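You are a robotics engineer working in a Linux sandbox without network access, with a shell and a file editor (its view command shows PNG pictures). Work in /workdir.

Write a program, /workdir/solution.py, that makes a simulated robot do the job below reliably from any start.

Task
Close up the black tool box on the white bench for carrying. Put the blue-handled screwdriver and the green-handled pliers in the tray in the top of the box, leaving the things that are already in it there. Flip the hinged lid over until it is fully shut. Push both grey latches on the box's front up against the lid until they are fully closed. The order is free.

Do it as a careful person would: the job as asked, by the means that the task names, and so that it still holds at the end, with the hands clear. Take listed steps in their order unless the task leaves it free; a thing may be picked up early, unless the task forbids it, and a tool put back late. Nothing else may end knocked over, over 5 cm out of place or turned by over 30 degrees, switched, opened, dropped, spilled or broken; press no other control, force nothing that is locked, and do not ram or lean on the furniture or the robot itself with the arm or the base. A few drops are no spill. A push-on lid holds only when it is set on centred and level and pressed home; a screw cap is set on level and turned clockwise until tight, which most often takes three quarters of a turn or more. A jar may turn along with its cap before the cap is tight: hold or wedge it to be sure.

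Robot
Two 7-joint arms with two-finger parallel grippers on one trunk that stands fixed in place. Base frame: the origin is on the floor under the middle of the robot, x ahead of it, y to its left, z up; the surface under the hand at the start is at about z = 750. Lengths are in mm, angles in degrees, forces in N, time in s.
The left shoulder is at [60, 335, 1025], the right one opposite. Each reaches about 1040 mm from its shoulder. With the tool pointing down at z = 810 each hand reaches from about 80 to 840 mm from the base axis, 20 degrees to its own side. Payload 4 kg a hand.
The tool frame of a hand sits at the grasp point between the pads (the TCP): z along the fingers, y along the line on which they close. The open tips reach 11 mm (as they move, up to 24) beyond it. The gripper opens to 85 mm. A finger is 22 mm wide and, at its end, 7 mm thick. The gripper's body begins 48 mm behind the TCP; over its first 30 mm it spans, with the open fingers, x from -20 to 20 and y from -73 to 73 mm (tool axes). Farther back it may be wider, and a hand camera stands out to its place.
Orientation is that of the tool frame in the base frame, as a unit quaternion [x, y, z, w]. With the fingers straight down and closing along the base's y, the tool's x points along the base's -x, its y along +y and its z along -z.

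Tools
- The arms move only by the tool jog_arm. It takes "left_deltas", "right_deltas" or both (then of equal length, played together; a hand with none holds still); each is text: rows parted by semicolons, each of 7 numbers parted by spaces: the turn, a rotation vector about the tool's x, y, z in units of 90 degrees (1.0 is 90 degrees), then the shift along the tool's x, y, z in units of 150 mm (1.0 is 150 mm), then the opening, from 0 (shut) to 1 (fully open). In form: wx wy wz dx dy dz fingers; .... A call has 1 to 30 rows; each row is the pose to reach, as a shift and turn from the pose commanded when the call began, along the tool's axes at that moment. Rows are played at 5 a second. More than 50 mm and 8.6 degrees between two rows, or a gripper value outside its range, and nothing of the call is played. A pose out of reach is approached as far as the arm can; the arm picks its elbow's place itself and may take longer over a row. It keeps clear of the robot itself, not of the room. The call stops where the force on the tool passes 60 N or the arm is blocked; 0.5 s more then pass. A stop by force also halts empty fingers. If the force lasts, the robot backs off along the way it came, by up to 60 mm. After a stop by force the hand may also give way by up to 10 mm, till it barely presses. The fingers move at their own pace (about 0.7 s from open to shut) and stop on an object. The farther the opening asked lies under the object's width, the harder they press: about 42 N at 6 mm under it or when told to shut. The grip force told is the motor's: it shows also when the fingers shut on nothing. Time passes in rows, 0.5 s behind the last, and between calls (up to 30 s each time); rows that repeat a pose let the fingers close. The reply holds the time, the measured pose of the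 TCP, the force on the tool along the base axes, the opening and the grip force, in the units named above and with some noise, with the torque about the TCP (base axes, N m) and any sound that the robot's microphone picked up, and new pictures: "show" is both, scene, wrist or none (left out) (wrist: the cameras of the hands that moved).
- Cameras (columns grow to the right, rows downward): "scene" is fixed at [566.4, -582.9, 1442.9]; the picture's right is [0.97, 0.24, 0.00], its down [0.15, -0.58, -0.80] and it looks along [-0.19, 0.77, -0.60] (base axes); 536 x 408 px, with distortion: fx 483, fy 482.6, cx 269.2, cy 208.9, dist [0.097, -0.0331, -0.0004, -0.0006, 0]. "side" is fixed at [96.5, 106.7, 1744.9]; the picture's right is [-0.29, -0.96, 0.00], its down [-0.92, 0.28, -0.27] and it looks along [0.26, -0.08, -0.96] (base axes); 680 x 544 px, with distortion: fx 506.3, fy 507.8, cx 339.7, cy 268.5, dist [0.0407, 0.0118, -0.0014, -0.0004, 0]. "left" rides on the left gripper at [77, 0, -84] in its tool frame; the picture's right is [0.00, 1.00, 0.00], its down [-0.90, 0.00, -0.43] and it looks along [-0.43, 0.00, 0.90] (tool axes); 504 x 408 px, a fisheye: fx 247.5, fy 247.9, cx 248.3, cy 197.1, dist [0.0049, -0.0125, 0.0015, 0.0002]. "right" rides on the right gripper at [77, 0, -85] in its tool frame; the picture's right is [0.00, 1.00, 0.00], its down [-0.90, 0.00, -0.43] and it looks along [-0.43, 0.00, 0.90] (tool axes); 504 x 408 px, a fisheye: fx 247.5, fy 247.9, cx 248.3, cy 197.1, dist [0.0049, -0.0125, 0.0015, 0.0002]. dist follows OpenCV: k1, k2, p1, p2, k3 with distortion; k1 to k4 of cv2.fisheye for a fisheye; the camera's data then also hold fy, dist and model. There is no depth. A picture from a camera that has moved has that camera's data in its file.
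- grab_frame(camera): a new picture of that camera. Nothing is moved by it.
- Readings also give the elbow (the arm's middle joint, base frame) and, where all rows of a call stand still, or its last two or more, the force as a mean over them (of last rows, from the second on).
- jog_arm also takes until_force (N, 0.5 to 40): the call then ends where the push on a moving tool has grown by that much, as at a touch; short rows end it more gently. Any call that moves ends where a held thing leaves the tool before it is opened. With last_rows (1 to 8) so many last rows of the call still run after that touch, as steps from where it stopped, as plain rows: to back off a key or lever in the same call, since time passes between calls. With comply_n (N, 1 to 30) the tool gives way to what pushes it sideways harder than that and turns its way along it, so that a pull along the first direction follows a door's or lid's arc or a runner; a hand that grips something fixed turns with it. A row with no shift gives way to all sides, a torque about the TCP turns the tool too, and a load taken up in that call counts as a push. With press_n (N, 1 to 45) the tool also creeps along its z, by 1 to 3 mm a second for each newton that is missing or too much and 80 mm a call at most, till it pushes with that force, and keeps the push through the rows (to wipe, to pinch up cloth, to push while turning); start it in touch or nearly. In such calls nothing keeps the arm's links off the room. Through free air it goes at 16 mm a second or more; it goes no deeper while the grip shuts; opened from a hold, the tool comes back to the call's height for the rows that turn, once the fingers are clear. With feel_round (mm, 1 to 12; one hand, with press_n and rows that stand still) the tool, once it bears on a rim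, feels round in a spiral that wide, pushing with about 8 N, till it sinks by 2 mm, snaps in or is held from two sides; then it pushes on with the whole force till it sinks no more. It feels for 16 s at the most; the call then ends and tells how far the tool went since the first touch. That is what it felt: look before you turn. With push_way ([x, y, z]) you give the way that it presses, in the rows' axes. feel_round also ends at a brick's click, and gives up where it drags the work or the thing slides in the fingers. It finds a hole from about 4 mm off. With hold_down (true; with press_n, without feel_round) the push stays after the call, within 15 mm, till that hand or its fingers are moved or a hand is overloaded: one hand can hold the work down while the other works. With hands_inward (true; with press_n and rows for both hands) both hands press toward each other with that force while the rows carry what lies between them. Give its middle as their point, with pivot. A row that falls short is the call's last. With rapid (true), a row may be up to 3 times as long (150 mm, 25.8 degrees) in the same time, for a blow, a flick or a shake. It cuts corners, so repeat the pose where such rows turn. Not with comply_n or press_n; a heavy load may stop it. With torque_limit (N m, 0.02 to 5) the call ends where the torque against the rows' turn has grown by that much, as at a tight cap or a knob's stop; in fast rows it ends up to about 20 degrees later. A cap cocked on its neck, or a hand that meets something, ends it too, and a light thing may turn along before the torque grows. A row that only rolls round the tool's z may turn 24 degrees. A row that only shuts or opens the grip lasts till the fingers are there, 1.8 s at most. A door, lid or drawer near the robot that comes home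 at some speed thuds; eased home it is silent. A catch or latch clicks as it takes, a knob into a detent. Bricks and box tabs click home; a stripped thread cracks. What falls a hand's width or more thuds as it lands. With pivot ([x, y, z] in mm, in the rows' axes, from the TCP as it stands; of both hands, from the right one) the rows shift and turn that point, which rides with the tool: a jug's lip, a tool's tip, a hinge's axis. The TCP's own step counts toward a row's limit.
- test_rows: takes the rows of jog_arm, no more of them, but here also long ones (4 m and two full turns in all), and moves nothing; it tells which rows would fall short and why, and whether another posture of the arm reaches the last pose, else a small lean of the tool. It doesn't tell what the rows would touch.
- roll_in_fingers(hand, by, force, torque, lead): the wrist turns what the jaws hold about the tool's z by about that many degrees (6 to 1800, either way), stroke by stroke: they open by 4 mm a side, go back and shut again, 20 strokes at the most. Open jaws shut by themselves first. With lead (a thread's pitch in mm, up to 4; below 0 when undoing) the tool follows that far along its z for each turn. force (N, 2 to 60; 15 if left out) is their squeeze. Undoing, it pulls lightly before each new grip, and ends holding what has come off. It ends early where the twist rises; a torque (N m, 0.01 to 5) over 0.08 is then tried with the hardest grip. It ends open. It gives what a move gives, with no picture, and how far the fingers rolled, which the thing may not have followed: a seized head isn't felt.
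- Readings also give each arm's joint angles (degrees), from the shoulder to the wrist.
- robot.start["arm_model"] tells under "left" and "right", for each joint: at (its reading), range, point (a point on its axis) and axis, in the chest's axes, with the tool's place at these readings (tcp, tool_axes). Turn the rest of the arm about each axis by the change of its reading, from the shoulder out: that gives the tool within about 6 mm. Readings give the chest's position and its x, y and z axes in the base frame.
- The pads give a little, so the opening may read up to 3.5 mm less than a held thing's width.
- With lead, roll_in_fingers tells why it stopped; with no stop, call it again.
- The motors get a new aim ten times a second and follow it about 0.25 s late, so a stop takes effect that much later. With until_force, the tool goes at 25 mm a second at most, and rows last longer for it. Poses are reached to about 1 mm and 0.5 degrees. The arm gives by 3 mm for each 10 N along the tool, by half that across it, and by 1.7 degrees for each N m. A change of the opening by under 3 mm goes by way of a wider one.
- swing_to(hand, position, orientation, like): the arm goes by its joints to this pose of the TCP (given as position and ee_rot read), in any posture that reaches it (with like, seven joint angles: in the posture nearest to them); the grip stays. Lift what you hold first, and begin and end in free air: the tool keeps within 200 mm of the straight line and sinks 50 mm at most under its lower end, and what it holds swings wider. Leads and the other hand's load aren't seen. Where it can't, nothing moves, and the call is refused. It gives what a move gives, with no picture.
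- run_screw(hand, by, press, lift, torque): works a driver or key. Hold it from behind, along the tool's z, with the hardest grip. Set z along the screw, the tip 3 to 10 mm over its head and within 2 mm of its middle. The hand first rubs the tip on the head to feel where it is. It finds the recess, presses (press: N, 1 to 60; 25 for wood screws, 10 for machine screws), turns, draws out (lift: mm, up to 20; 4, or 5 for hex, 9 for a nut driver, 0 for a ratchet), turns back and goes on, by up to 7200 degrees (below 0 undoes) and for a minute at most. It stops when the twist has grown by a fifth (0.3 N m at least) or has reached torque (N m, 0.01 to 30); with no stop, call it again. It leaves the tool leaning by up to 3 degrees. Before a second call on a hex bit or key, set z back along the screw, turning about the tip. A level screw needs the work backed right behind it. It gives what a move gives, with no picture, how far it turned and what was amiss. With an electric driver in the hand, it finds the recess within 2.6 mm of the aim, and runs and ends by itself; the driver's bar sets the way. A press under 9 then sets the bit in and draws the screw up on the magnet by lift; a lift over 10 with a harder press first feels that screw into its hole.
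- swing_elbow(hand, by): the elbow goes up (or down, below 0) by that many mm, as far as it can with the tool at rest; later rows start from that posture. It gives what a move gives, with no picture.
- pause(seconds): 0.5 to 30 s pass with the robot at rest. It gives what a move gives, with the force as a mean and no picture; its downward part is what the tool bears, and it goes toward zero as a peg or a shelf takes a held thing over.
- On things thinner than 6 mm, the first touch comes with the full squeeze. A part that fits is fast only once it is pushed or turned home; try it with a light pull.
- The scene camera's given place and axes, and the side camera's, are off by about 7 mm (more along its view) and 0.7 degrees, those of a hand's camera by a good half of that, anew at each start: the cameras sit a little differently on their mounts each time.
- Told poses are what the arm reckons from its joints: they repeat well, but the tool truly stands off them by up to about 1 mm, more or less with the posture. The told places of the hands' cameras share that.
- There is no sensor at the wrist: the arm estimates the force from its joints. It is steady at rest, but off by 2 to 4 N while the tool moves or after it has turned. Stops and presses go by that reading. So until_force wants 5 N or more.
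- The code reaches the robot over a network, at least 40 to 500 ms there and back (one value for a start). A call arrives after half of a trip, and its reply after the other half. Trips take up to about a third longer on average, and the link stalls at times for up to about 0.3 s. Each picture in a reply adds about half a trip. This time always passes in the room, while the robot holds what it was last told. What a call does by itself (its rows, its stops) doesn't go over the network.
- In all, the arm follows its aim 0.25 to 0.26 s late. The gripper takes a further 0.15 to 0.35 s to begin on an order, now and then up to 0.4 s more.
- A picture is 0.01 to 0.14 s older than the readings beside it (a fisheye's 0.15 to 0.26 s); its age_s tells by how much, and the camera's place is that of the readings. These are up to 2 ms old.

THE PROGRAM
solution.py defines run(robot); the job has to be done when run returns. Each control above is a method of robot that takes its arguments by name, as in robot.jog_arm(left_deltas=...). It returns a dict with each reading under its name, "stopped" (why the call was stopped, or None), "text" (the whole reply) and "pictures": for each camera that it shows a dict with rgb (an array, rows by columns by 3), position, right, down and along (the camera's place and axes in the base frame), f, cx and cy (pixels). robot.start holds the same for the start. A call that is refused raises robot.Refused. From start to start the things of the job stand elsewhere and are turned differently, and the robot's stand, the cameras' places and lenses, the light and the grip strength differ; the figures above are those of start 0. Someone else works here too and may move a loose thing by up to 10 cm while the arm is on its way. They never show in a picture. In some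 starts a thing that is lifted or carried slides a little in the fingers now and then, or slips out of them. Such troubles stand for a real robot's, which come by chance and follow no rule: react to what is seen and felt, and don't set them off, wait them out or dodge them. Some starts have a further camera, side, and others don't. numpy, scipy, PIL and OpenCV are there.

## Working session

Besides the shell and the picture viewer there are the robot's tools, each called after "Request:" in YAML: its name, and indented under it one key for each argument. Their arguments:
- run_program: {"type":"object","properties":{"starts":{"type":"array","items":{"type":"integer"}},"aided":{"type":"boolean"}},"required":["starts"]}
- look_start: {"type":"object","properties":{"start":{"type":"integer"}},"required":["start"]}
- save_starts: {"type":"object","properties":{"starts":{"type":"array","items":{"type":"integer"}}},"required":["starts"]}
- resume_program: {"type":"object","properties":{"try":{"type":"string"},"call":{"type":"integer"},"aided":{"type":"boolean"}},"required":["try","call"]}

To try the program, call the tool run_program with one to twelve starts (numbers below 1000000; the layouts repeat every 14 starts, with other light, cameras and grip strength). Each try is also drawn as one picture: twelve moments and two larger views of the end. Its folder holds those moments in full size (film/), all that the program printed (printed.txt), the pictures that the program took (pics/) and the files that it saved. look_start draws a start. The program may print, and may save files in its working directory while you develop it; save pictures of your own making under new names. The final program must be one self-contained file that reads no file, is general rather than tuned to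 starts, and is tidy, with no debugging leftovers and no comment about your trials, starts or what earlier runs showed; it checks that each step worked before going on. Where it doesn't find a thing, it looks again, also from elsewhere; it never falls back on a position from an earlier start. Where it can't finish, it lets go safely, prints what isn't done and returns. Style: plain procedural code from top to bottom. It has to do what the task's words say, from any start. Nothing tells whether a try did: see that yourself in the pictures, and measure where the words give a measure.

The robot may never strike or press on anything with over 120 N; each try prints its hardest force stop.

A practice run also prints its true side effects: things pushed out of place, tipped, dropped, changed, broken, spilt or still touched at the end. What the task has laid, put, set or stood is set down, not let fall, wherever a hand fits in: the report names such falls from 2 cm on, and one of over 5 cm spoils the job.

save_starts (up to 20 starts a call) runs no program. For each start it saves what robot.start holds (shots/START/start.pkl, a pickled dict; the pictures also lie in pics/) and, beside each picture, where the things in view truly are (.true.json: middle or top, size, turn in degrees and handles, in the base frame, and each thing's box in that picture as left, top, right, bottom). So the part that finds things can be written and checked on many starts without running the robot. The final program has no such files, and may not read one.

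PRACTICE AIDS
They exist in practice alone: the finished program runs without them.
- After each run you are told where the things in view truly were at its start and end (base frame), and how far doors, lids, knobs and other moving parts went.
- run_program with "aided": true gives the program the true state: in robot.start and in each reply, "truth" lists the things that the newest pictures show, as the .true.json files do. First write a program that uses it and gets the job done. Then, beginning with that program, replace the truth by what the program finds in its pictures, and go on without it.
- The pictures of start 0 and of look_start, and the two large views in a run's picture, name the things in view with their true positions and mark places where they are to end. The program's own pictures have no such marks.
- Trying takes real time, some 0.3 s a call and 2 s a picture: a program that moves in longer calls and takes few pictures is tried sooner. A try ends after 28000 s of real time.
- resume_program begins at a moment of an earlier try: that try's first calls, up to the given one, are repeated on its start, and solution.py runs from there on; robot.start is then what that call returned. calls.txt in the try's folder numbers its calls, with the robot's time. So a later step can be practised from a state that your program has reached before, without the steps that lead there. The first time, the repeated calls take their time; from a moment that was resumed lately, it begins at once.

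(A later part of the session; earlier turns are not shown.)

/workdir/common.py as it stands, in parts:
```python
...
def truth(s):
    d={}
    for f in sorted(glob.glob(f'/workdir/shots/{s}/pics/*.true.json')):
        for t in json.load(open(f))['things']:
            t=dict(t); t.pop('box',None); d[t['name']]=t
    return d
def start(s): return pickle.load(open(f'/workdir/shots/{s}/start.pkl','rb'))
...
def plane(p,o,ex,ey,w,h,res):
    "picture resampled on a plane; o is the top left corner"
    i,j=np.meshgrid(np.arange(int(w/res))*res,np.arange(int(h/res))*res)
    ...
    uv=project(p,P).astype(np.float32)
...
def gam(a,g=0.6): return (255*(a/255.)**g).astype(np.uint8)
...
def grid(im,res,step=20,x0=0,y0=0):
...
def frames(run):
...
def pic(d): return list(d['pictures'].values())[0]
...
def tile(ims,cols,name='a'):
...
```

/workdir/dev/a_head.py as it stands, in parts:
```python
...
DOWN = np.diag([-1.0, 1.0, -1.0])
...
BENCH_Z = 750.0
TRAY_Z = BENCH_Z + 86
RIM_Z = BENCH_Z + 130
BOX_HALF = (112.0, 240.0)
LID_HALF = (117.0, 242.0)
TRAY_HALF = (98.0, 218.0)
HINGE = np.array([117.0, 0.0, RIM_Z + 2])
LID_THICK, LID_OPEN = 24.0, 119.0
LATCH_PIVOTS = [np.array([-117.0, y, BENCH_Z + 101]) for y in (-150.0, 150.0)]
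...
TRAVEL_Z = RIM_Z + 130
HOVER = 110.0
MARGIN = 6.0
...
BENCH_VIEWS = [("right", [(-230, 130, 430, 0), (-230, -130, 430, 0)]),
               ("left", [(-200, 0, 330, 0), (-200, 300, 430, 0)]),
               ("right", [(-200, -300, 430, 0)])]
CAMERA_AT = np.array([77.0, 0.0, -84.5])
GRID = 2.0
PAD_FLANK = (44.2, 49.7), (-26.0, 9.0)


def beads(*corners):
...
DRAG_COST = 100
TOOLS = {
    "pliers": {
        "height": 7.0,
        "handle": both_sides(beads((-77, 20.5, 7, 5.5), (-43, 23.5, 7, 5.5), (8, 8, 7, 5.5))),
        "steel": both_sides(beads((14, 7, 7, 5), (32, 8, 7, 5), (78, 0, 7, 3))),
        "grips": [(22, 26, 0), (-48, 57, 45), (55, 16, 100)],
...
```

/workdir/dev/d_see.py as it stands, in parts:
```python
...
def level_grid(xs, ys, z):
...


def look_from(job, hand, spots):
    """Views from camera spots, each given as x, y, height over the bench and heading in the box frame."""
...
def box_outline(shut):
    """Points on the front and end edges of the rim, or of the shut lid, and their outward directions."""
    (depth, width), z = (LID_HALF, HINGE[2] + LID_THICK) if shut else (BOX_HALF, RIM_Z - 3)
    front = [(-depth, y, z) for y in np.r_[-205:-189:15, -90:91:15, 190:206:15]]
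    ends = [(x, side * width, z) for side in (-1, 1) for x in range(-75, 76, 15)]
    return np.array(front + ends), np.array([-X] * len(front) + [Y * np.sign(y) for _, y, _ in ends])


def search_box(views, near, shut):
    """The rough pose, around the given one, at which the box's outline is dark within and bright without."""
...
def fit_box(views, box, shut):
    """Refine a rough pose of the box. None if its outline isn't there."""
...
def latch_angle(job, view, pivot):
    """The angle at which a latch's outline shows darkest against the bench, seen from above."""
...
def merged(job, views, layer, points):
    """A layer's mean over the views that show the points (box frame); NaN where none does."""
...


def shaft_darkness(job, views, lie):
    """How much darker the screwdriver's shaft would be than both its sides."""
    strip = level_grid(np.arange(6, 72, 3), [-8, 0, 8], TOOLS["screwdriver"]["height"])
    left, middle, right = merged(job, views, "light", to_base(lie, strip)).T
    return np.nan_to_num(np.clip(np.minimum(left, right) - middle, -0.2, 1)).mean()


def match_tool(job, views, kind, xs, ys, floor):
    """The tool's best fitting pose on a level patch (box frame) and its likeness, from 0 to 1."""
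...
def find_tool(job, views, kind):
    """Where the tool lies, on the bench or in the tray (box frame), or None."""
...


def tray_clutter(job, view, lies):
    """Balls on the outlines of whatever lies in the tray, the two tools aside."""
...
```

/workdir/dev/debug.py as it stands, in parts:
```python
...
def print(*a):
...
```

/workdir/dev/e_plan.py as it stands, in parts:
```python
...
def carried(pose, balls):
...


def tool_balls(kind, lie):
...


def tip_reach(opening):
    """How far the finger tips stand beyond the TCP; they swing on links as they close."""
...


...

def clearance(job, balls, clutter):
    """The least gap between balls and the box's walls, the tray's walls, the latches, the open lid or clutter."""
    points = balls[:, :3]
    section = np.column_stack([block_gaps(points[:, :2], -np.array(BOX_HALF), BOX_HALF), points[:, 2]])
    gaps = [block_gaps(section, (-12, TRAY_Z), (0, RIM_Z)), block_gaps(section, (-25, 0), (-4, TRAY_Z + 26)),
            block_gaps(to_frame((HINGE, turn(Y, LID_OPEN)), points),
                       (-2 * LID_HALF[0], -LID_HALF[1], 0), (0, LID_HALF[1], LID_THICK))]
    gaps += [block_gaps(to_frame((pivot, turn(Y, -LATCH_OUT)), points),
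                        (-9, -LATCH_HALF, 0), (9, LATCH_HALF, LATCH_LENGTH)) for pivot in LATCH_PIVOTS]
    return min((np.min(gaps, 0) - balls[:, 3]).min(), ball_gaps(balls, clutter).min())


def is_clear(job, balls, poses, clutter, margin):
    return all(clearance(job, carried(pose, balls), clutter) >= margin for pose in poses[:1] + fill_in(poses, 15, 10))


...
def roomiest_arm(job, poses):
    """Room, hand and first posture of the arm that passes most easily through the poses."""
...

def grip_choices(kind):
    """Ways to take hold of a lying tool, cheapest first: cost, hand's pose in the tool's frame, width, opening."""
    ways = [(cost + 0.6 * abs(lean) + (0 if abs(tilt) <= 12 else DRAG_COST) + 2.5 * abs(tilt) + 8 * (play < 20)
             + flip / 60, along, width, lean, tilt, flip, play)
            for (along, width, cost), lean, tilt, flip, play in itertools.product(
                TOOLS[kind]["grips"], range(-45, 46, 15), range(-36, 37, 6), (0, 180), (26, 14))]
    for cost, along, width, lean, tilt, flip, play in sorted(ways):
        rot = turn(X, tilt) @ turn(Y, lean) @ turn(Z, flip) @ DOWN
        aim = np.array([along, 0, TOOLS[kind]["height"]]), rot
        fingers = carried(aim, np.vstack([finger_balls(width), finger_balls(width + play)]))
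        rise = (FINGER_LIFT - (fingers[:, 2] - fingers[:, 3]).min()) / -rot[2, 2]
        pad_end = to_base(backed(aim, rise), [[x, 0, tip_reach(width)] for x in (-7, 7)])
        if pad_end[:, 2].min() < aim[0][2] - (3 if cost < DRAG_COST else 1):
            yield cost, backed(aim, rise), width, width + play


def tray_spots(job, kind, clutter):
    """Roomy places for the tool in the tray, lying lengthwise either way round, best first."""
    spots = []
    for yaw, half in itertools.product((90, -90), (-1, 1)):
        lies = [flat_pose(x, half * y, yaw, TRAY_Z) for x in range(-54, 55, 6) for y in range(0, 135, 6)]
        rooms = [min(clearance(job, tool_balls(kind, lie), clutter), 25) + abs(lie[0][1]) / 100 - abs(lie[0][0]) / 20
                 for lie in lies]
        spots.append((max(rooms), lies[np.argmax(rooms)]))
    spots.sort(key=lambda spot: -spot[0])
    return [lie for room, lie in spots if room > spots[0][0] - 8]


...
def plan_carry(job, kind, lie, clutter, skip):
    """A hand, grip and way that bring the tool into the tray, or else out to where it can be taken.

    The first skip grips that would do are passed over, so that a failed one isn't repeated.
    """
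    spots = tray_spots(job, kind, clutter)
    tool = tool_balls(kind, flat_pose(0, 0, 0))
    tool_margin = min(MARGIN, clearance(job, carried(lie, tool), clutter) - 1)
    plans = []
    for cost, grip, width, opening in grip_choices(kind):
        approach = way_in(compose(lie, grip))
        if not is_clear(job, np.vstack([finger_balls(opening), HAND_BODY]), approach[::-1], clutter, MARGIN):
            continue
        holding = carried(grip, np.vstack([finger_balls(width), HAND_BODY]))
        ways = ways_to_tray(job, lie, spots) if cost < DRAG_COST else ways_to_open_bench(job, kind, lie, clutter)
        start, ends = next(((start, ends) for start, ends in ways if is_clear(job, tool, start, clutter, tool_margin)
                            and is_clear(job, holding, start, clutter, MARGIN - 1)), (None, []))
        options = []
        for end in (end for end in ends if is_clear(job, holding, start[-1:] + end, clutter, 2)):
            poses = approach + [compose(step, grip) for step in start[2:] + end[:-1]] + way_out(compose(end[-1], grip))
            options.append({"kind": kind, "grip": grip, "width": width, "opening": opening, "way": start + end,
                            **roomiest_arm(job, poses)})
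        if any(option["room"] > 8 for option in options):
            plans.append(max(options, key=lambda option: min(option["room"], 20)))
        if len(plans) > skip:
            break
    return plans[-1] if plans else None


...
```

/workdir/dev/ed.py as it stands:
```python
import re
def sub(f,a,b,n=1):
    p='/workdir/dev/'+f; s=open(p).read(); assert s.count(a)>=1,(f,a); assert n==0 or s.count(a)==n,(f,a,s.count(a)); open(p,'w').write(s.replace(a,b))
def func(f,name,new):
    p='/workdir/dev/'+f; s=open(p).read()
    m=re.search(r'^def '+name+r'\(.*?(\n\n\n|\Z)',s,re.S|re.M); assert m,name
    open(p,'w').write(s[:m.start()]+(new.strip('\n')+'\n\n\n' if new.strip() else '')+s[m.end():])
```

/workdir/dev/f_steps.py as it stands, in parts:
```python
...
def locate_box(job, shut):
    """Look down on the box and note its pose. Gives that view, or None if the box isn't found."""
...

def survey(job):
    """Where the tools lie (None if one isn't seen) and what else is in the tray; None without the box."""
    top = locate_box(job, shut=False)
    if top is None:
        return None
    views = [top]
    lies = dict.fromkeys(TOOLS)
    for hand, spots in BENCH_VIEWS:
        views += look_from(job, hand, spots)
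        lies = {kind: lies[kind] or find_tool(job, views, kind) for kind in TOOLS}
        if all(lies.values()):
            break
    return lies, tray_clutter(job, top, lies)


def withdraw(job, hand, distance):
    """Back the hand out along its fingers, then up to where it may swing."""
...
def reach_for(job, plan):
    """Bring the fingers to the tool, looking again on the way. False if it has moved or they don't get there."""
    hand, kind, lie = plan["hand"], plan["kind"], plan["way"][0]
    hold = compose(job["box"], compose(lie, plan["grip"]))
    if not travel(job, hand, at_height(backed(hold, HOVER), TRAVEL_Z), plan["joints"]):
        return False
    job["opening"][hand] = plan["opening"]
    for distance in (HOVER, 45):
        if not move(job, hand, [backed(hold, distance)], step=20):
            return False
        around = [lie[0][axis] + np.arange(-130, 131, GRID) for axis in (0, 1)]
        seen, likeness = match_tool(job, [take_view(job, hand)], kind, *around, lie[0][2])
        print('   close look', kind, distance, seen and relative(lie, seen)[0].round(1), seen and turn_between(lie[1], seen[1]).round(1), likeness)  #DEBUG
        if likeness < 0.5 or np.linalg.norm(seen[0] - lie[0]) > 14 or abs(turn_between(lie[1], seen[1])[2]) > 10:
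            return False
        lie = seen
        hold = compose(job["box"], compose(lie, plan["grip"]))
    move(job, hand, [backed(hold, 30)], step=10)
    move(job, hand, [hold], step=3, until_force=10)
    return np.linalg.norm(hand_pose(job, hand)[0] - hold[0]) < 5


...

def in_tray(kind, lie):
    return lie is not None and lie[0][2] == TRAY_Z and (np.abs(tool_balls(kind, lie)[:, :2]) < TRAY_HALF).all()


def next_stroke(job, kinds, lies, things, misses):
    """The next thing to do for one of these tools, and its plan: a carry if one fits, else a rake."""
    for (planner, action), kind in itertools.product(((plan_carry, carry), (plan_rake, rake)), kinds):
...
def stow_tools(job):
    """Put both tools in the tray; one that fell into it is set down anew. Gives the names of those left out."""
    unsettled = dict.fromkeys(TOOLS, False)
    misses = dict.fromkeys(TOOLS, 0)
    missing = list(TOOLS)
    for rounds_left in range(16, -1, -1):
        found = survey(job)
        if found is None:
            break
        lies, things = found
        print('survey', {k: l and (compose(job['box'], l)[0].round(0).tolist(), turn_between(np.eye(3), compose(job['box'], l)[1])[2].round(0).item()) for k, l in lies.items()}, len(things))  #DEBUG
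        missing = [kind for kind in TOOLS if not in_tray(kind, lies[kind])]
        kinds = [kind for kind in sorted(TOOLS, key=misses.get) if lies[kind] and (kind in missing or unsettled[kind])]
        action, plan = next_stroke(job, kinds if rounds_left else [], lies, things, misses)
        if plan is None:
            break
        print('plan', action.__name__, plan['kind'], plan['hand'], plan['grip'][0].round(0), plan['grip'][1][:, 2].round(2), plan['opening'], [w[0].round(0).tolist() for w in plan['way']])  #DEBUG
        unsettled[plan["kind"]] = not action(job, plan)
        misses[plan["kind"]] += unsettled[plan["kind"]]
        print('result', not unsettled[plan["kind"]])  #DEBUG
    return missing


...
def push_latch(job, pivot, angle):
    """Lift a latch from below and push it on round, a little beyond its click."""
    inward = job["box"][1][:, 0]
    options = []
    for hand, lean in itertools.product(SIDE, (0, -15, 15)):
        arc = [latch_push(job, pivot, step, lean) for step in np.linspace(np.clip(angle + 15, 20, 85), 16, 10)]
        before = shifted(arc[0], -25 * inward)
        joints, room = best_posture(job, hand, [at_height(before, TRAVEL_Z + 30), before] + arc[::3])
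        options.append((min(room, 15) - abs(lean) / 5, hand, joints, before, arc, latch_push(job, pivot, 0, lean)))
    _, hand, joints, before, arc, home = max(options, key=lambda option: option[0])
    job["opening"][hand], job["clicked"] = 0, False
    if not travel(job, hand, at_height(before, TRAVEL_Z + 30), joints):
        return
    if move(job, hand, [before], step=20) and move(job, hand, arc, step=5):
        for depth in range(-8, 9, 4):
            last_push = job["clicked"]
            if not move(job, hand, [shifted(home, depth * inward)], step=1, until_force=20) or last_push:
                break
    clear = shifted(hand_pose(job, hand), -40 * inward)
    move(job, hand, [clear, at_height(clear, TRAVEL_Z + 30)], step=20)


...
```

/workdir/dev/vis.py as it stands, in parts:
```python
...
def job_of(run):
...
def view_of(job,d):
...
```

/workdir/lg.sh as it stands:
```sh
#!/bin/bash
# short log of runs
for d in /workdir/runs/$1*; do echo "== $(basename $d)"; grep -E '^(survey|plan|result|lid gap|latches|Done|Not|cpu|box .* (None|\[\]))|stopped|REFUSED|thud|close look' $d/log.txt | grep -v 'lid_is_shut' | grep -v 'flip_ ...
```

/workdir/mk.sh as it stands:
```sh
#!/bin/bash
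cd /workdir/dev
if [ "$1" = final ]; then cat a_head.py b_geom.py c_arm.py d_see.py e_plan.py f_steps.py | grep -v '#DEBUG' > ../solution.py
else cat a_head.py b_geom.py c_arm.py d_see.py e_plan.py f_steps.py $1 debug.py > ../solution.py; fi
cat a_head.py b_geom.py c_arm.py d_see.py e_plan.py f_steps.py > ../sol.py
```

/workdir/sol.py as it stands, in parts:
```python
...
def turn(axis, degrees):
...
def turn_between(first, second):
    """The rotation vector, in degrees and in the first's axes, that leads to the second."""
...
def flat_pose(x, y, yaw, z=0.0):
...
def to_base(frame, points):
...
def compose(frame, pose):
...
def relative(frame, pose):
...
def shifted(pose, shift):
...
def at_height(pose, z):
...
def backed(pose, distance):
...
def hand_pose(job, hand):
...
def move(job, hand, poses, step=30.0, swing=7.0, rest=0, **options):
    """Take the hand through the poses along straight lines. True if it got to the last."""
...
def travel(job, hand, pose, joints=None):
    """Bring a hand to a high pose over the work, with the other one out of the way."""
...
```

```bash
cd /workdir; ./lg.sh 007 | grep -v "close look.* 0\.[89][0-9]*$"; ./lg.sh 007_start6 | grep "close look"
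```

```text
== 007_start0
survey {'pliers': ([358, -60, 750], 95), 'screwdriver': ([297, 198, 750], 18)} 336
plan carry pliers left [33.  0. 26.] [-0.5   0.   -0.87] 52 [[-184, -141, 750], [-184, -141, 762], [-214, -141, 762], [-214, -141, 910], [0, -102, 910], [0, -102, 836]]
result False
survey {'pliers': ([282, -42, 750], 121), 'screwdriver': ([297, 198, 750], 18)} 360
plan carry screwdriver right [-38.   0.  26.] [ 0.  0. -1.] 51 [[-245, 116, 750], [-245, 116, 762], [-260, 116, 762], [-260, 116, 910], [0, -108, 910], [0, -108, 836]]
result True
survey {'pliers': ([282, -42, 750], 121), 'screwdriver': ([539, 50, 836], 90)} 364
plan carry pliers left [22.  0. 26.] [ 0.  0. -1.] 52 [[-260, -123, 750], [-260, -123, 762], [-260, -123, 762], [-260, -123, 910], [-24, 120, 910], [-24, 120, 836]]
result True
survey {'pliers': ([515, 205, 836], -90), 'screwdriver': ([536, -28, 836], -93)} 327
lid gap 1.8832192447006264
latches [81, 81]
latches [4, 81]
latches [3, 4]
Done: both tools are in the tray, the lid is shut and both latches are closed.
cpu 12.867165559
== 007_start1
survey {'pliers': ([337, -139, 750], 10), 'screwdriver': ([335, 247, 750], -151)} 326
plan carry pliers right [17.  0. 27.] [ 0.26  0.   -0.97] 52 [[-234, -119, 750], [-234, -119, 762], [-234, -119, 762], [-234, -119, 910], [12, -108, 910], [12, -108, 836]]
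result True
survey {'pliers': ([580, -128, 836], -90), 'screwdriver': ([335, 246, 750], -151)} 338
plan carry screwdriver left [-38.   0.  26.] [ 0.  0. -1.] 51 [[-238, 267, 750], [-238, 267, 762], [-238, 267, 762], [-238, 267, 910], [0, 108, 910], [0, 108, 836]]
result True
survey {'pliers': ([580, -128, 836], -90), 'screwdriver': ([569, 86, 836], 93)} 318
lid gap 0.9832192447006491
latches [69, 84]
latches [4, 84]
latches [6, 4]
Done: both tools are in the tray, the lid is shut and both latches are closed.
cpu 10.324139102
== 007_start2
survey {'pliers': ([304, -45, 750], 169), 'screwdriver': ([316, 270, 750], 97)} 332
plan carry pliers left [22.  0. 26.] [ 0.  0. -1.] 52 [[-235, -77, 750], [-235, -77, 762], [-235, -77, 762], [-235, -77, 910], [0, -102, 910], [0, -102, 836]]
result True
survey {'pliers': ([536, -76, 836], 90), 'screwdriver': ([316, 270, 750], 97)} 346
plan carry screwdriver right [-38.   0.  26.] [ 0.  0. -1.] 51 [[-225, 237, 750], [-225, 237, 762], [-225, 237, 762], [-225, 237, 910], [48, -54, 910], [48, -54, 836]]
result True
survey {'pliers': ([537, -75, 836], 88), 'screwdriver': ([585, -20, 836], -93)} 322
lid gap 1.5832192447005582
latches [66, 84]
latches [4, 83]
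latches [4, 5]
Done: both tools are in the tray, the lid is shut and both latches are closed.
cpu 9.670773194
== 007_start3
survey {'pliers': ([336, -138, 750], 23), 'screwdriver': ([391, 166, 750], -113)} 322
plan carry pliers left [22.  0. 26.] [ 0.  0. -1.] 52 [[-242, -118, 750], [-242, -118, 762], [-242, -118, 762], [-242, -118, 910], [12, 0, 910], [12, 0, 836]]
result True
survey {'pliers': ([589, -22, 836], 90), 'screwdriver': ([391, 167, 750], -113)} 304
plan carry screwdriver right [-28.  -2.  27.] [ 0.    0.1  -0.99] 51 [[-186, 187, 750], [-186, 187, 762], [-186, 187, 762], [-186, 187, 910], [-48, -120, 910], [-48, -120, 836]]
result True
survey {'pliers': ([589, -22, 836], 90), 'screwdriver': ([532, -137, 836], -85)} 288
lid gap 1.4832192447006491
latches [67, 85]
latches [3, 85]
latches [3, 5]
Done: both tools are in the tray, the lid is shut and both latches are closed.
cpu 9.786803557
== 007_start5
survey {'pliers': ([362, -125, 750], 122), 'screwdriver': ([347, 141, 750], -128)} 309
plan carry pliers right [22.  0. 26.] [ 0.  0. -1.] 52 [[-218, -106, 750], [-218, -106, 762], [-248, -106, 762], [-248, -106, 910], [0, -102, 910], [0, -102, 836]]
result True
survey {'pliers': ([579, -125, 836], 90), 'screwdriver': ([346, 141, 750], -128)} 321
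plan carry screwdriver left [-30.   0.  27.] [-0.5   0.   -0.87] 51 [[-237, 159, 750], [-237, 159, 762], [-237, 159, 762], [-237, 159, 910], [0, 108, 910], [0, 108, 836]]
result True
survey {'pliers': ([579, -125, 836], 90), 'screwdriver': ([580, 91, 836], 92)} 310
lid gap 1.7832192447006037
latches [67, 82]
latches [2, 81]
latches [1, 3]
Done: both tools are in the tray, the lid is shut and both latches are closed.
cpu 9.667865416
== 007_start6
survey {'pliers': ([298, -9, 750], -144), 'screwdriver': ([367, 168, 750], 99)} 329
plan carry pliers right [22.  0. 26.] [ 0.  0. -1.] 52 [[-286, 15, 750], [-286, 15, 762], [-286, 15, 762], [-286, 15, 910], [0, -102, 910], [0, -102, 836]]
result True
survey {'pliers': ([584, -129, 836], 90), 'screwdriver': ([367, 168, 750], 99)} 326
plan carry screwdriver right [-50.   0.  25.] [ 0.71  0.   -0.71] 51 [[-217, 190, 750], [-217, 190, 762], [-247, 190, 762], [-247, 190, 910], [0, 108, 910], [0, 108, 836]]
   close look screwdriver 45 [-52.2   1.2   0. ] [  0.    0.  178.6] 0.7571981715283503
result False
survey {'pliers': ([584, -129, 836], 90), 'screwdriver': ([367, 168, 750], 99)} 335
plan carry screwdriver right [-50.   0.  25.] [ 0.71  0.   -0.71] 51 [[-215, 191, 750], [-215, 191, 762], [-245, 191, 762], [-245, 191, 910], [0, 108, 910], [0, 108, 836]]
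   close look screwdriver 45 [44. -0.  0.] [ 0.   0.  -0.1] 0.7598794908019106
result False
survey {'pliers': ([584, -130, 836], 90), 'screwdriver': ([367, 168, 750], 99)} 314
plan carry screwdriver right [-50.   0.  25.] [ 0.71  0.   -0.71] 51 [[-216, 190, 750], [-216, 190, 762], [-246, 190, 762], [-246, 190, 910], [0, 108, 910], [0, 108, 836]]
  #84 jog_a carry<stow_tools r t199 p[345, 117.1, 924.6] F[2 1 1] o0 q[5 37 -45 113 -43 19 99]  stopped in row 14 (right hand): the held thing left the tool; the commanded pose is now the me
result False
survey {'pliers': ([583, -129, 836], 90), 'screwdriver': ([364, 167, 750], 94)} 319
plan carry screwdriver left [-30.   0.  27.] [-0.5   0.   -0.87] 51 [[-220, 189, 750], [-220, 189, 762], [-235, 189, 762], [-235, 189, 910], [0, 108, 910], [0, 108, 836]]
   close look screwdriver 45 [-5.5 77.6  0. ] [0.  0.  1.3] 0.7190788506072112
result False
survey {'pliers': ([583, -130, 836], 90), 'screwdriver': ([288, 159, 750], 97)} 292
plan carry screwdriver right [-38.   0.  26.] [ 0.  0. -1.] 39 [[-295, 181, 750], [-295, 181, 762], [-295, 181, 762], [-295, 181, 910], [54, -54, 910], [54, -54, 836]]
result True
survey {'pliers': ([583, -129, 836], 90), 'screwdriver': ([632, -80, 836], 91)} 321
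lid gap 1.8832192447006264
latches [69, 82]
latches [2, 82]
latches [2, 4]
Done: both tools are in the tray, the lid is shut and both latches are closed.
cpu 26.517523074
   close look pliers 110 [-3.7 -2.5  0. ] [ 0.   0.  -0.1] 0.9346152021639106
   close look pliers 45 [-0.   0.5  0. ] [ 0.  0. -0.] 0.9372513587153491
   close look screwdriver 110 [-9.7 -3.2  0. ] [0.  0.  0.8] 0.8457090860669382
   close look screwdriver 45 [-52.2   1.2   0. ] [  0.    0.  178.6] 0.7571981715283503
   close look screwdriver 110 [-9.6 -3.   0. ] [0.  0.  0.8] 0.8461516790183985
   close look screwdriver 45 [44. -0.  0.] [ 0.   0.  -0.1] 0.7598794908019106
   close look screwdriver 110 [ 3. -2.  0.] [ 0.   0.  -0.7] 0.9555542161388214
   close look screwdriver 45 [-1.1 -0.5  0. ] [ 0.   0.  -0.1] 0.9536638635254426
   close look screwdriver 110 [-4.1 -4.2  0. ] [ 0.   0.  -0.6] 0.8912256866769486
   close look screwdriver 45 [-5.5 77.6  0. ] [0.  0.  1.3] 0.7190788506072112
   close look screwdriver 110 [ 2.2 -4.3  0. ] [ 0.   0.  -0.3] 0.9626161787535404
   close look screwdriver 45 [ 1.1 -0.   0. ] [ 0.   0.  -0.3] 0.9463231255249653
```

```bash
cd /workdir && for s in 0 1 2 3 5 6; do echo $s $(python -c "
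from common import *
p=truth($s)['tool box lid']['pivot']; print(p[0]-117,p[1])"); grep '^box' runs/007_start$s/log.txt | sed 's/box //;s/array//;s/np.float64//;s/ //g;s/,0\.\]//;s/[][()]/ /g' | tr -s ' ' | tr '\n' ';' ; echo; grep -A1 click runs/007_start$s/log.txt | grep -o 'p\[[^]]*\]' | tr '\n' ' '; echo; done; grep -n "grab.*reach" runs/007_start6/log.txt | cut -c1-30 | tr '\n' ' '; grep -n "grab.*locate" runs/007_start0/log.txt | cut -c1-20 | tr '\n' ' '
```

```text
0 538.0 85.0
False 541.9,81.5 , 0.1 ;False 540.8,81.6 , -0.2 ;False 541.3,81.7 , 0.1 ;False 540.4,81.8 , -0.2 ;True 541.4,83. , -0.1 ;True 541.4,83.4 , -0.1 ;True 542.1,83.1 , -0.1 ;
p[389.1, -67.2, 917.9] p[393.7, -66.4, 918.0] p[390.2, 234.2, 917.9] p[393.8, 232.7, 917.7] 
1 572.0 -20.0
False 571.7,-21.7 , -0.4 ;False 571.,-21.8 , -0.3 ;False 570.6,-21.7 , -0.3 ;True 575.9,-19.6 , -0.3 ;True 576.7,-19.8 , -0.3 ;True 576.5,-19.7 , -0.3 ;
p[423.0, -168.3, 918.3] p[427.8, -169.1, 917.7] p[425.8, 131.3, 917.8] p[428.6, 130.7, 917.6] 
2 538.0 33.0
False 539.,31.8 , -0.2 ;False 540.7,31.8 , -0.2 ;False 539.,31.5 , -0.0 ;True 542.2,34.4 , -0.3 ;True 542.4,33.6 , -0.4 ;True 542.4,33.7 , -0.3 ;
p[390.5, -114.5, 917.1] p[393.3, -115.1, 918.1] p[392.0, 185.3, 917.5] p[395.0, 185.0, 917.9] 
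3 578.0 -20.0
False 577.7,-20.2 , 0.0 ;False 577.1,-20.4 , 0.1 ;False 577.1,-20.3 , 0.0 ;True 582.6,-17.6 , 0.0 ;True 582.9,-17.7 , 0.0 ;True 583.2,-17.6 , -0.0 ;
p[431.0, -168.6, 917.7] p[434.9, -167.2, 917.7] p[431.0, 131.6, 917.7] p[434.6, 133.0, 917.3] 
5 578.0 -20.0
False 581.,-19.5 , -0.2 ;False 581.9,-19.6 , -0.5 ;False 581.1,-19.6 , 0.1 ;True 582.6,-17.9 , -0.1 ;True 582.3,-18.4 , -0.1 ;True 582.5,-18.2 , -0.1 ;
p[430.8, -167.5, 916.4] p[434.8, -167.6, 918.3] p[431.0, 131.6, 917.1] p[435.7, 131.7, 917.2] 
6 584.0 -20.0
False 584.3,-21.9 , 0.5 ;False 583.8,-21.9 , 0.0 ;False 583.2,-22. , 0.3 ;False 583.7,-22.2 , 0.1 ;False 584.3,-22. , 0.2 ;False 583.1,-22.2 , -0.0 ;False 584.3,-21.9 , 0.1 ;True 587.9,-20.9 , 0.1 ;True 588.2,-20.7 , 0.1 ;True 588.,-20.5 , 0.1 ;
p[436.3, -171.5, 917.1] p[440.8, -171.2, 918.1] p[436.2, 129.0, 917.5] p[440.8, 128.4, 917.4] 
17:  #14 grab right reach_for< 21:  #17 grab right reach_for< 49:  #40 grab right reach_for< 53:  #43 grab right reach_for< 73:  #58 grab right reach_for< 77:  #61 grab right reach_for< 97:  #76 grab right reach_for< 101:  #79 grab right reach_for 128:  #101 grab left reach_for 132:  #104 grab left reach_for 153:  #120 grab right reach_fo 157:  #123 grab right reach_fo 4:  #4 grab right lo 27:  #21 grab right  56:  #44 grab right  87:  #69 grab right  112:  #91 grab right 125:  #102 grab righ 136:  #111 grab righ 
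```

```bash
cd /workdir && python - <<'E'
from common import *
ims=[]
for run,ns in (('007_start6',(40,43,76,104)),('007_start0',(44,69))):
    F=frames(run)
    for n in ns: ims.append(gam(pic(F[n])['rgb'],0.8))
tile(ims,3)
E
```

```text
(no output)
```

View /workdir/pics/a.png

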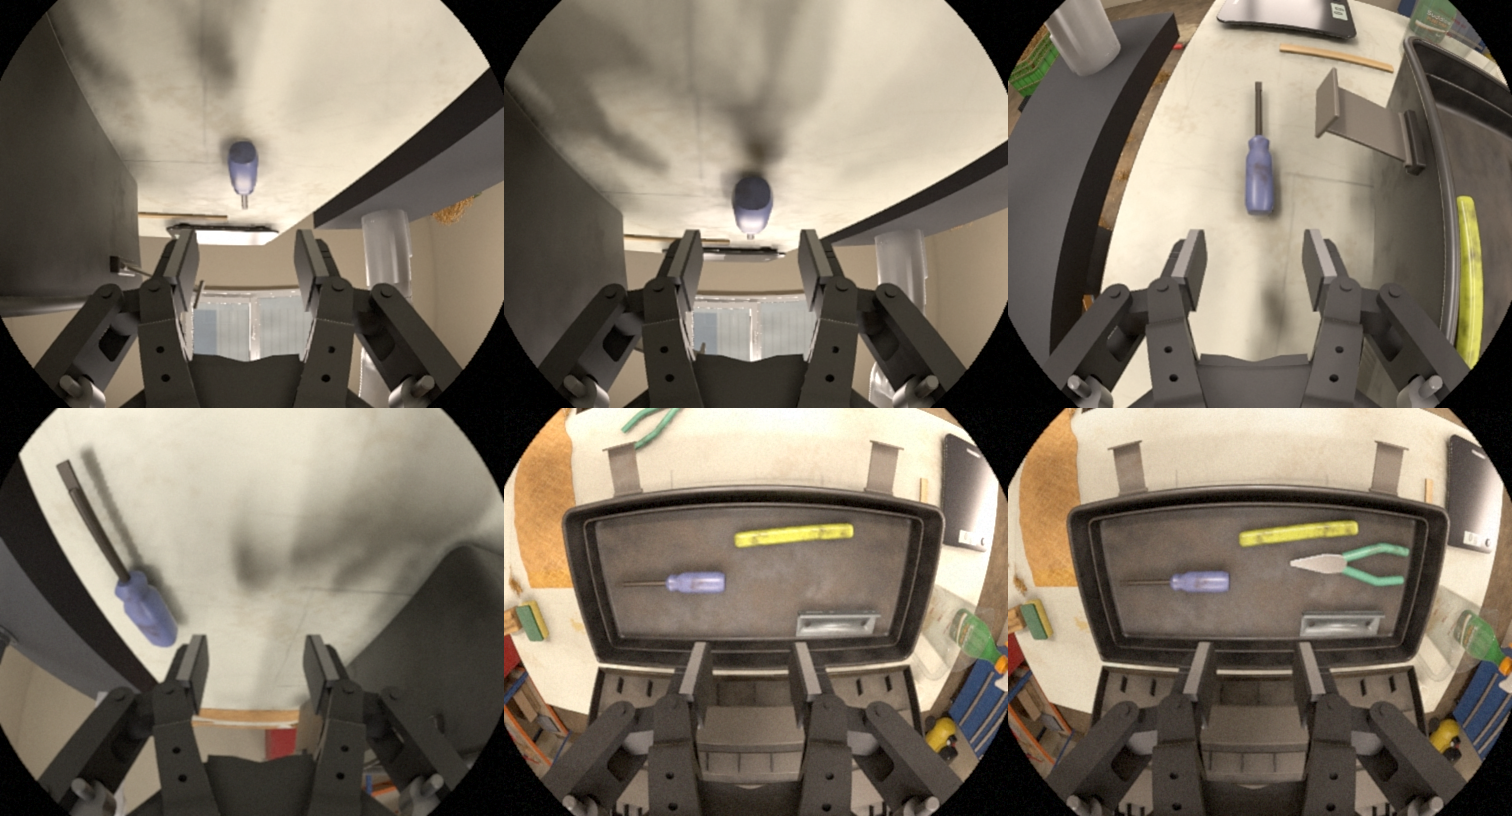

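```bash
cd /workdir && cat > /tmp/t2.py <<'E'
import sys; sys.path.insert(0,'/workdir/dev')
from vis import *
ims=[]
for run in('007_start0','007_start3','007_start5'):
    job=job_of(run); F=C.frames(run)
    n=[n for n,d in F.items() if 'locate' in d['who']][-4]
    v=view_of(job,F[n]); b=job['box'][0]
    p=dict(v['lens']); p['position']=v['eye'][0]
    im=C.gam(C.plane(p,b+[-120,-260,836],Y,X,520,240,0.5),0.7).copy()
    job['box']=fit_box([v],job['box'],False)
    lies={k:find_tool(job,[v],k) for k in TOOLS}
    for q in to_base(job['box'],tray_clutter(job,v,lies)[:,:3])-b: cv2.circle(im,(int((q[1]+260)*2),int((q[0]+120)*2)),2,(255,0,0),-1)
    ims.append(C.grid(im,0.5))
C.tile(ims,1)
print(C.truth(0)['tool tray'],C.truth(0)['tool box tray'])
E
python /tmp/t2.py
```

```text
{'name': 'tool tray', 'centre': [540.0, 85.0, 847.0], 'size': [436.0, 192.0, 30.0], 'yaw': 90.0, 'tilt': 0, 'foot_top_z': [832.0, 862.0]} {'name': 'tool box tray', 'top': [540.0, 85.0, 836.0], 'size': [400.0, 170.0], 'yaw': 90.0}
```

View /workdir/pics/a.png

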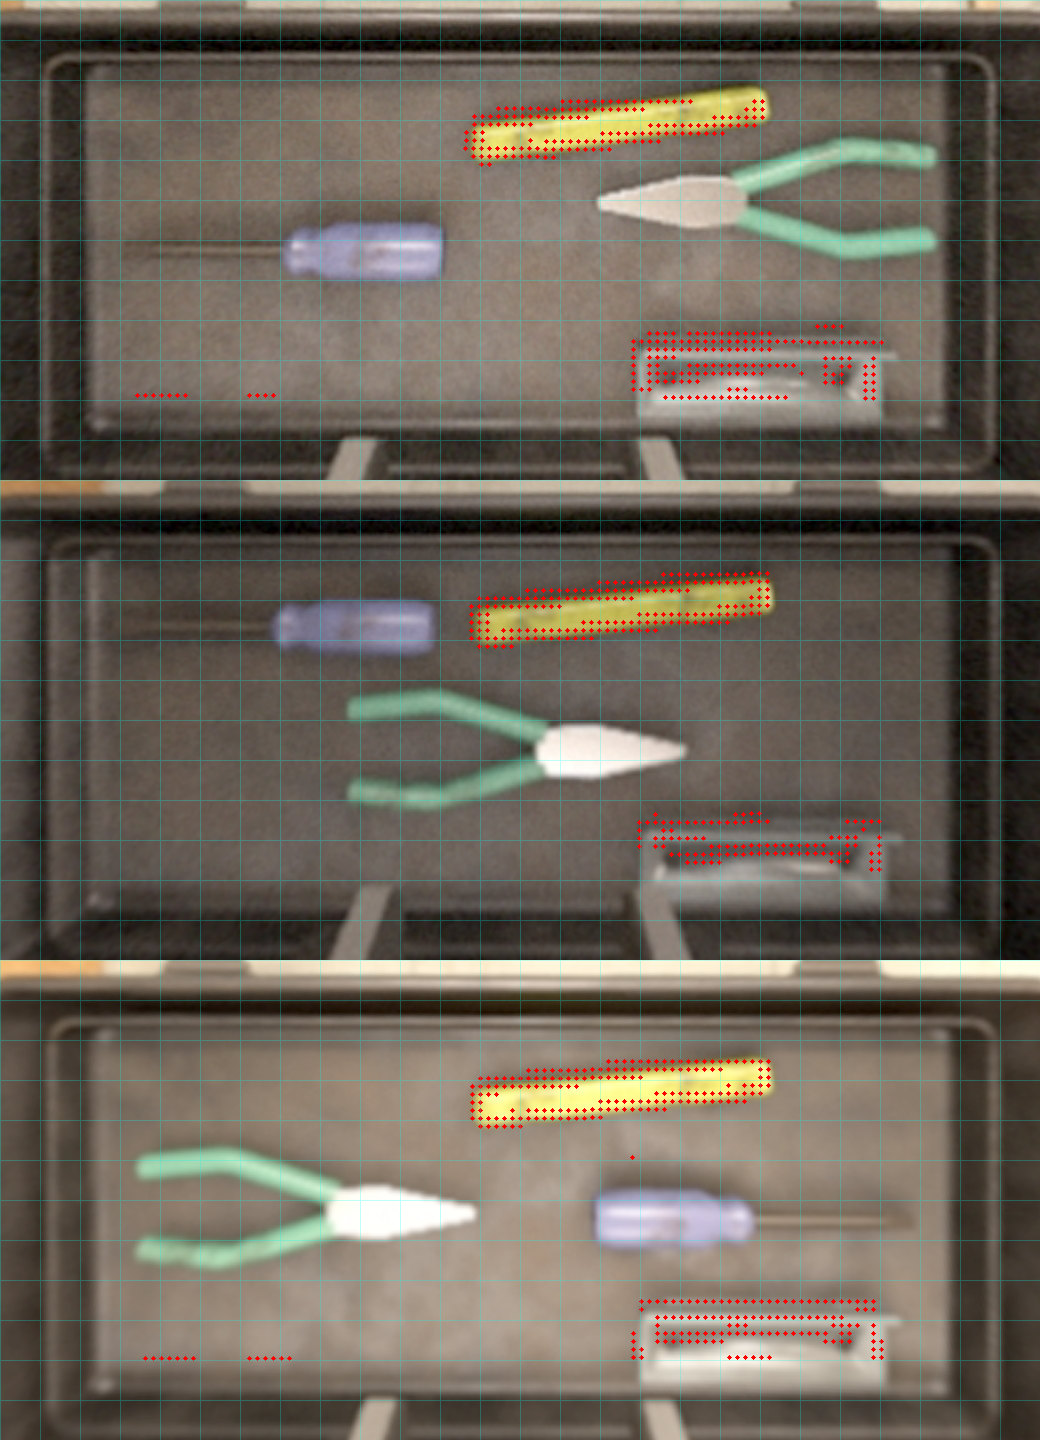

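```bash
cd /workdir/dev && cat > /tmp/e.py <<'E'
import sys; sys.path.insert(0,'/workdir/dev')
from ed import *
func('d_see.py','shaft_darkness','''
def shaft_darkness(job, views, lie):
    """How plainly a dark line, from 0 to about 1, runs where the screwdriver's shaft would be."""
    strip = level_grid(np.arange(6, 66, 2), np.arange(-10, 11, 2), TOOLS["screwdriver"]["height"])
    across = merged(job, views, "light", to_base(lie, strip)).reshape(5, 6, -1).mean(1)
    dips = np.nan_to_num(np.minimum(across[:, :1], across[:, -1:]) - across)
    return (np.tanh(6 * dips[:, 2:-2].max(1)).clip(0) + dips[:, 5].clip(-0.2, 1)).mean() / 1.5
''')
sub('e_plan.py','for y in range(0, 135, 6)]','for y in range(0, 115, 6)]')
sub('e_plan.py','''    ways = [(cost + 0.6 * abs(lean) + (0 if abs(tilt) <= 12 else DRAG_COST) + 2.5 * abs(tilt) + 8 * (play < 20)
             + flip / 60, along, width, lean, tilt, flip, play)
            for (along, width, cost), lean, tilt, flip, play in itertools.product(
                TOOLS[kind]["grips"], range(-45, 46, 15), range(-36, 37, 6), (0, 180), (26, 14))]
''','''    ways = []
    for (along, width, cost), lean, tilt, flip, play in itertools.product(
            TOOLS[kind]["grips"], range(-45, 46, 15), range(-36, 37, 6), (0, 180), (26, 14)):
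        camera_drop = max(lean if flip else -lean, 0)
        cost += 0.6 * abs(lean) + 0.5 * camera_drop + 2.5 * abs(tilt) + DRAG_COST * (abs(tilt) > 12) + 8 * (play < 20)
        ways.append((cost + flip / 60, along, width, lean, tilt, flip, play))
''')
sub('f_steps.py','''        around = [lie[0][axis]''','''        sight = to_base(job["box"], lie[0]) - to_base(hand_pose(job, hand), CAMERA_AT)
        if -sight[2] < 0.4 * np.linalg.norm(sight):
            continue
        around = [lie[0][axis]''')
sub('f_steps.py','''    """Bring the fingers to the tool, looking again on the way. False if it has moved or they don't get there."""''','''    """Bring the fingers to the tool. False if it has moved or they don't get there.

    On the way the hand looks again, wherever its camera sees the tool steeply enough to place it.
    """''')
sub('f_steps.py','kinds = [kind for kind in sorted(TOOLS, key=misses.get) if lies[kind] and (kind in missing or unsettled[kind])]','''kinds = [kind for kind in sorted(TOOLS, key=lambda kind: misses[kind] // 3)
                 if lies[kind] and (kind in missing or unsettled[kind])]''')
sub('d_see.py','(LID_HALF, HINGE[2] + LID_THICK) if shut else (BOX_HALF, RIM_Z - 3)','BOX_HALF, HINGE[2] + LID_THICK if shut else RIM_Z - 3')
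sub('f_steps.py','for depth in range(-8, 9, 4):','for depth in range(-4, 13, 4):')
sub('f_steps.py','np.clip(angle + 15, 20, 85), 16, 10)','np.clip(angle + 15, 20, 82), 12, 10)')
E
python /tmp/e.py && cd .. && ./mk.sh && cat > /tmp/t2.py <<'E'
import sys; sys.path.insert(0,'/workdir/dev')
from vis import *
for lean in(30,):
  for flip in (0,180): print(lean,flip,turn(Y, lean) @ turn(Z, flip) @ DOWN@CAMERA_AT)
import os
for run in sorted(os.listdir('/workdir/runs')):
    if run<'006': continue
    job=job_of(run); F=C.frames(run); b0=job['box']; out=[]
    for n,d in F.items():
        T={t['name']:t for t in (d['truth'] or [])}
        if 'tool box lid' in T and T['tool box lid']['centre'][2]<950:
            if 'locate' in d['who'] and run>'007':
                v=view_of(job,d); job['box']=fit_box([v],search_box([v],b0,True),True)
                out.append(f"{(job['box'][0]-b0[0])[:2]}{[latch_angle(job,v,p) for p in LATCH_PIVOTS]}")
            continue
        if 'blue screwdriver' not in T or 'flip' in d['who']: continue
        t=T['blue screwdriver']; v=view_of(job,d); job['box']=b0
        if t['centre'][2]<800 and 'locate' in d['who']: continue
        l=find_tool(job,[v],'screwdriver')
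        if not l: out.append('-'); continue
        e=relative(flat_pose(*t['centre'][:2],t['yaw']),compose(b0,l))
        out.append('%s(%.0f %.0f %.0f %.2f %.2f)'%('T' if t['centre'][2]>800 else '',*e[0][:2],turn_between(np.eye(3),e[1])[2],shaft_darkness(job,[v],l),shaft_darkness(job,[v],compose(l,flat_pose(-78,0,180)))))
    print(run,*out)
E
python /tmp/t2.py
```

```text
30 0 [-24.4   0.  111.7]
30 180 [108.9  -0.   34.7]
006_start0 (-2 -2 -1 1.07 -0.01) - - (-2 -2 -1 1.06 -0.06) (-1 -2 -1 1.01 0.14) (-1 -2 -1 1.13 -0.07) T(1 -3 -3 0.51 0.04) T(-74 -12 -170 0.03 -0.05)
006_start4 - (-2 1 -0 0.38 -0.01) (1 1 2 0.00 0.04) (-86 -5 -176 0.29 0.00) - (-2 1 -0 0.36 -0.02) (-4 -1 -1 1.21 0.06) (-5 -1 -1 1.23 -0.01) (-0 1 -0 1.03 -0.02) (-1 2 -0 0.89 0.01) (-0 -3 -1 1.12 -0.01) (-0 -3 -1 1.09 -0.04) T(-2 6 6 0.49 0.02) T(1 6 1 0.46 -0.05) T(-2 8 7 0.30 -0.01)
007_start0 (-2 -2 -1 1.07 0.00) - - (-2 -2 -1 1.11 -0.01) (-1 -2 -1 1.04 0.22) (-1 -1 -1 1.11 -0.10) T(1 -2 -3 0.54 0.02) T(-75 -9 -172 0.01 -0.09) - - T(2 -3 -3 0.56 0.02) T(-73 -13 -170 0.00 -0.07) [-1.6 -2.5][77, 74] [-1.6 -2.1][0, 74] [-0.9 -2.2][0, 0]
007_start1 (-0 1 0 1.12 -0.04) (-1 4 0 1.00 0.06) (-19 15 20 0.32 -0.10) - (-0 2 0 1.13 -0.05) (-1 4 0 1.00 0.08) (-1 2 1 1.23 0.02) (-1 2 1 1.31 0.01) T(-0 4 3 0.51 0.02) T(7 8 5 0.47 -0.02) T(-1 5 6 0.33 -0.03) [-1.  -1.1][78, 74] [-0.3 -1.2][0, 74] [-0.4 -1.2][0, 0]
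007_start2 (1 -1 -0 1.09 -0.02) (1 -2 0 0.97 0.08) (-2 0 2 0.66 0.34) - (0 -1 -0 1.10 -0.01) (0 -2 0 0.99 0.09) (-0 -0 1 1.12 0.02) (0 -0 1 1.06 0.04) T(-0 -4 -4 0.59 0.12) T(-68 -15 -165 0.00 -0.11) - [-0.8  0.1][74, 79] [-0.6 -0.2][0, 80] [-0.6 -0.2][0, 0]
007_start3 (-2 -2 1 0.98 0.02) (-2 -1 1 0.88 0.12) (-8 1 0 0.76 0.17) - (-2 -1 1 0.98 0.02) (-1 -1 2 0.87 0.13) (-1 1 1 1.11 0.01) (-0 1 1 1.17 0.02) T(-81 -7 -171 0.48 0.16) T(-2 -5 -6 0.28 -0.05) T(-3 -6 -6 0.37 -0.01) [-0.4  0.7][76, 75] [-0.1  0.8][0, 74] [0.3 0.6][0, 0]
007_start5 (-2 -0 0 1.02 -0.00) (-4 0 1 0.93 -0.00) - - (-2 -0 0 1.02 -0.01) (-4 0 1 0.93 -0.00) (-3 1 1 1.18 0.01) (-2 0 1 1.32 0.01) T(1 3 3 0.45 0.03) T(-1 6 1 0.56 -0.10) T(1 4 4 0.37 -0.02) [-0.4  0.6][77, 73] [-0.7  0.5][0, 72] [-0.5  0.5][0, 0]
007_start6 (-2 2 -0 1.09 -0.03) (-1 3 0 1.13 -0.02) - - (-2 2 -1 1.08 -0.04) (-1 2 -0 1.15 -0.03) (-0 -2 1 0.83 0.27) (28 -1 0 0.57 0.21) (-1 2 -1 1.08 -0.05) (-1 3 0 1.15 -0.04) (0 -1 0 0.81 0.27) (31 -1 0 0.59 0.21) (-2 2 -0 1.09 -0.05) (-1 3 0 1.12 -0.02) (2 0 -1 1.18 -0.10) (1 -0 -1 1.21 0.41) (-2 2 -0 1.10 -0.04) (-0 3 0 1.12 -0.04) (-4 -2 -1 1.13 -0.04) (-8 1 -3 1.17 -0.03) (-2 2 -1 1.07 -0.01) (-1 3 -1 1.10 0.01) (1 -2 -2 1.20 0.00) (1 0 0 1.17 0.07) T(-4 4 3 0.66 0.03) T(2 6 -2 0.49 -0.01) T(-85 14 166 0.08 0.00) [-1.1 -1.8][75, 74] [-0.8 -1.8][0, 74] [-1.  -1.6][0, 0]
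```

```bash
cd /workdir/dev && cat > /tmp/e.py <<'E'
import sys; sys.path.insert(0,'/workdir/dev')
from ed import *
func('d_see.py','find_tool','''
def find_tool(job, views, kind, patches):
    """Where on these patches the tool lies (box frame), or None."""
    lie, likeness = max((match_tool(job, views, kind, *patch) for patch in patches), key=lambda fit: fit[1])
    print('   find', kind, len(views), round(likeness, 2))  #DEBUG
    return lie if likeness > 0.55 else None
''')
sub('a_head.py','GRID = 2.0\n','''GRID = 2.0
BENCH_PATCH = np.arange(-480, 120, GRID), np.arange(-500, 500, GRID), BENCH_Z
TRAY_PATCH = np.arange(-110, 111, GRID), np.arange(-236, 237, GRID), TRAY_Z
''')
func('f_steps.py','survey','''
def survey(job):
    """Where the tools lie (None if one isn't seen) and what else is in the tray; None without the box."""
    top = locate_box(job, shut=False)
    if top is None:
        return None
    views = [top]
    lies = {kind: find_tool(job, views, kind, [TRAY_PATCH]) for kind in TOOLS}
    for hand, spots in BENCH_VIEWS:
        if not all(lies.values()):
            views += look_from(job, hand, spots)
            lies = {kind: lies[kind] or find_tool(job, views, kind, [BENCH_PATCH, TRAY_PATCH]) for kind in TOOLS}
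    return lies, tray_clutter(job, top, lies)
''')
func('f_steps.py','in_tray','''
def in_tray(kind, lie):
    if lie is None or lie[0][2] < TRAY_Z:
        return False
    return (np.abs(carried(lie, TOOLS[kind]["handle"])[:, :2]) < TRAY_HALF).all()
''')
sub('a_head.py','TRAY_HALF = (98.0, 218.0)','TRAY_HALF = (88.0, 210.0)')
sub('e_plan.py','tool_margin = min(MARGIN, clearance(job, carried(lie, tool), clutter) - 1)','tool_margin = min(MARGIN, clearance(job, carried(lie, tool), clutter) - 1) if lie[0][2] < TRAY_Z else -np.inf')
import re
for f in('e_plan.py','f_steps.py','off6.py','off7.py'):
    p='/workdir/dev/'+f; s=open(p).read()
    s=s.replace('clearance(job, ','clearance(').replace('is_clear(job, ','is_clear(').replace('tray_spots(job, ','tray_spots(')
    open(p,'w').write(s)
E
python /tmp/e.py && cat > t_wall.py <<'E'
# dev test: shove the tools against the box first, and knock the latches down
_stow = stow_tools
def stow_tools(job):
    rng = np.random.default_rng(int(job['robot'].start['pictures']['left']['rgb'].sum()))
    lies, things = survey(job)
    rot = turn(Y, -28) @ DOWN
    for kind, lie in lies.items():
        c = to_base(lie, [10 if kind == 'pliers' else -25, 0, 0])
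        x0 = tool_balls(kind, lie)[:, 0].min() - 30
        a, b = [shifted(backed((np.array([x, c[1], BENCH_Z + 7]), rot), tip_reach(0)), 0) for x in (x0, -rng.uniform(150, 175))]
        poses = [at_height(a, TRAVEL_Z), a, b, shifted(b, -80 * X), at_height(shifted(b, -80 * X), TRAVEL_Z)]
        arm = roomiest_arm(job, poses); h = arm['hand']
        print('shove', kind, arm)
        if arm['room'] < 0: continue
        P = [compose(job['box'], p) for p in poses]
        job['opening'][h] = 0
        if travel(job, h, P[0], arm['joints']):
            move(job, h, P[1:2], step=15); move(job, h, P[2:3], step=4); move(job, h, P[3:], step=15)
    return _stow(job)
_close = close_latches
def close_latches(job):
    for pivot, end in zip(LATCH_PIVOTS, (125, 160)):
        rot = turn(Y, -30) @ DOWN
        poses = [backed((pivot + turn(Y, -a) @ [8, 0, 50], rot), tip_reach(0)) for a in np.linspace(55, end - 10, 8)]
        poses = [at_height(poses[0], TRAVEL_Z)] + poses
        arm = roomiest_arm(job, poses); h = arm['hand']
        P = [compose(job['box'], p) for p in poses]
        job['opening'][h] = 0
        if travel(job, h, P[0], arm['joints']):
            move(job, h, P[1:], step=6); withdraw(job, h, HOVER)
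    return _close(job)
E
cd .. && ./mk.sh t_wall.py && python -c "import sol"
```

```text
(no output)
```

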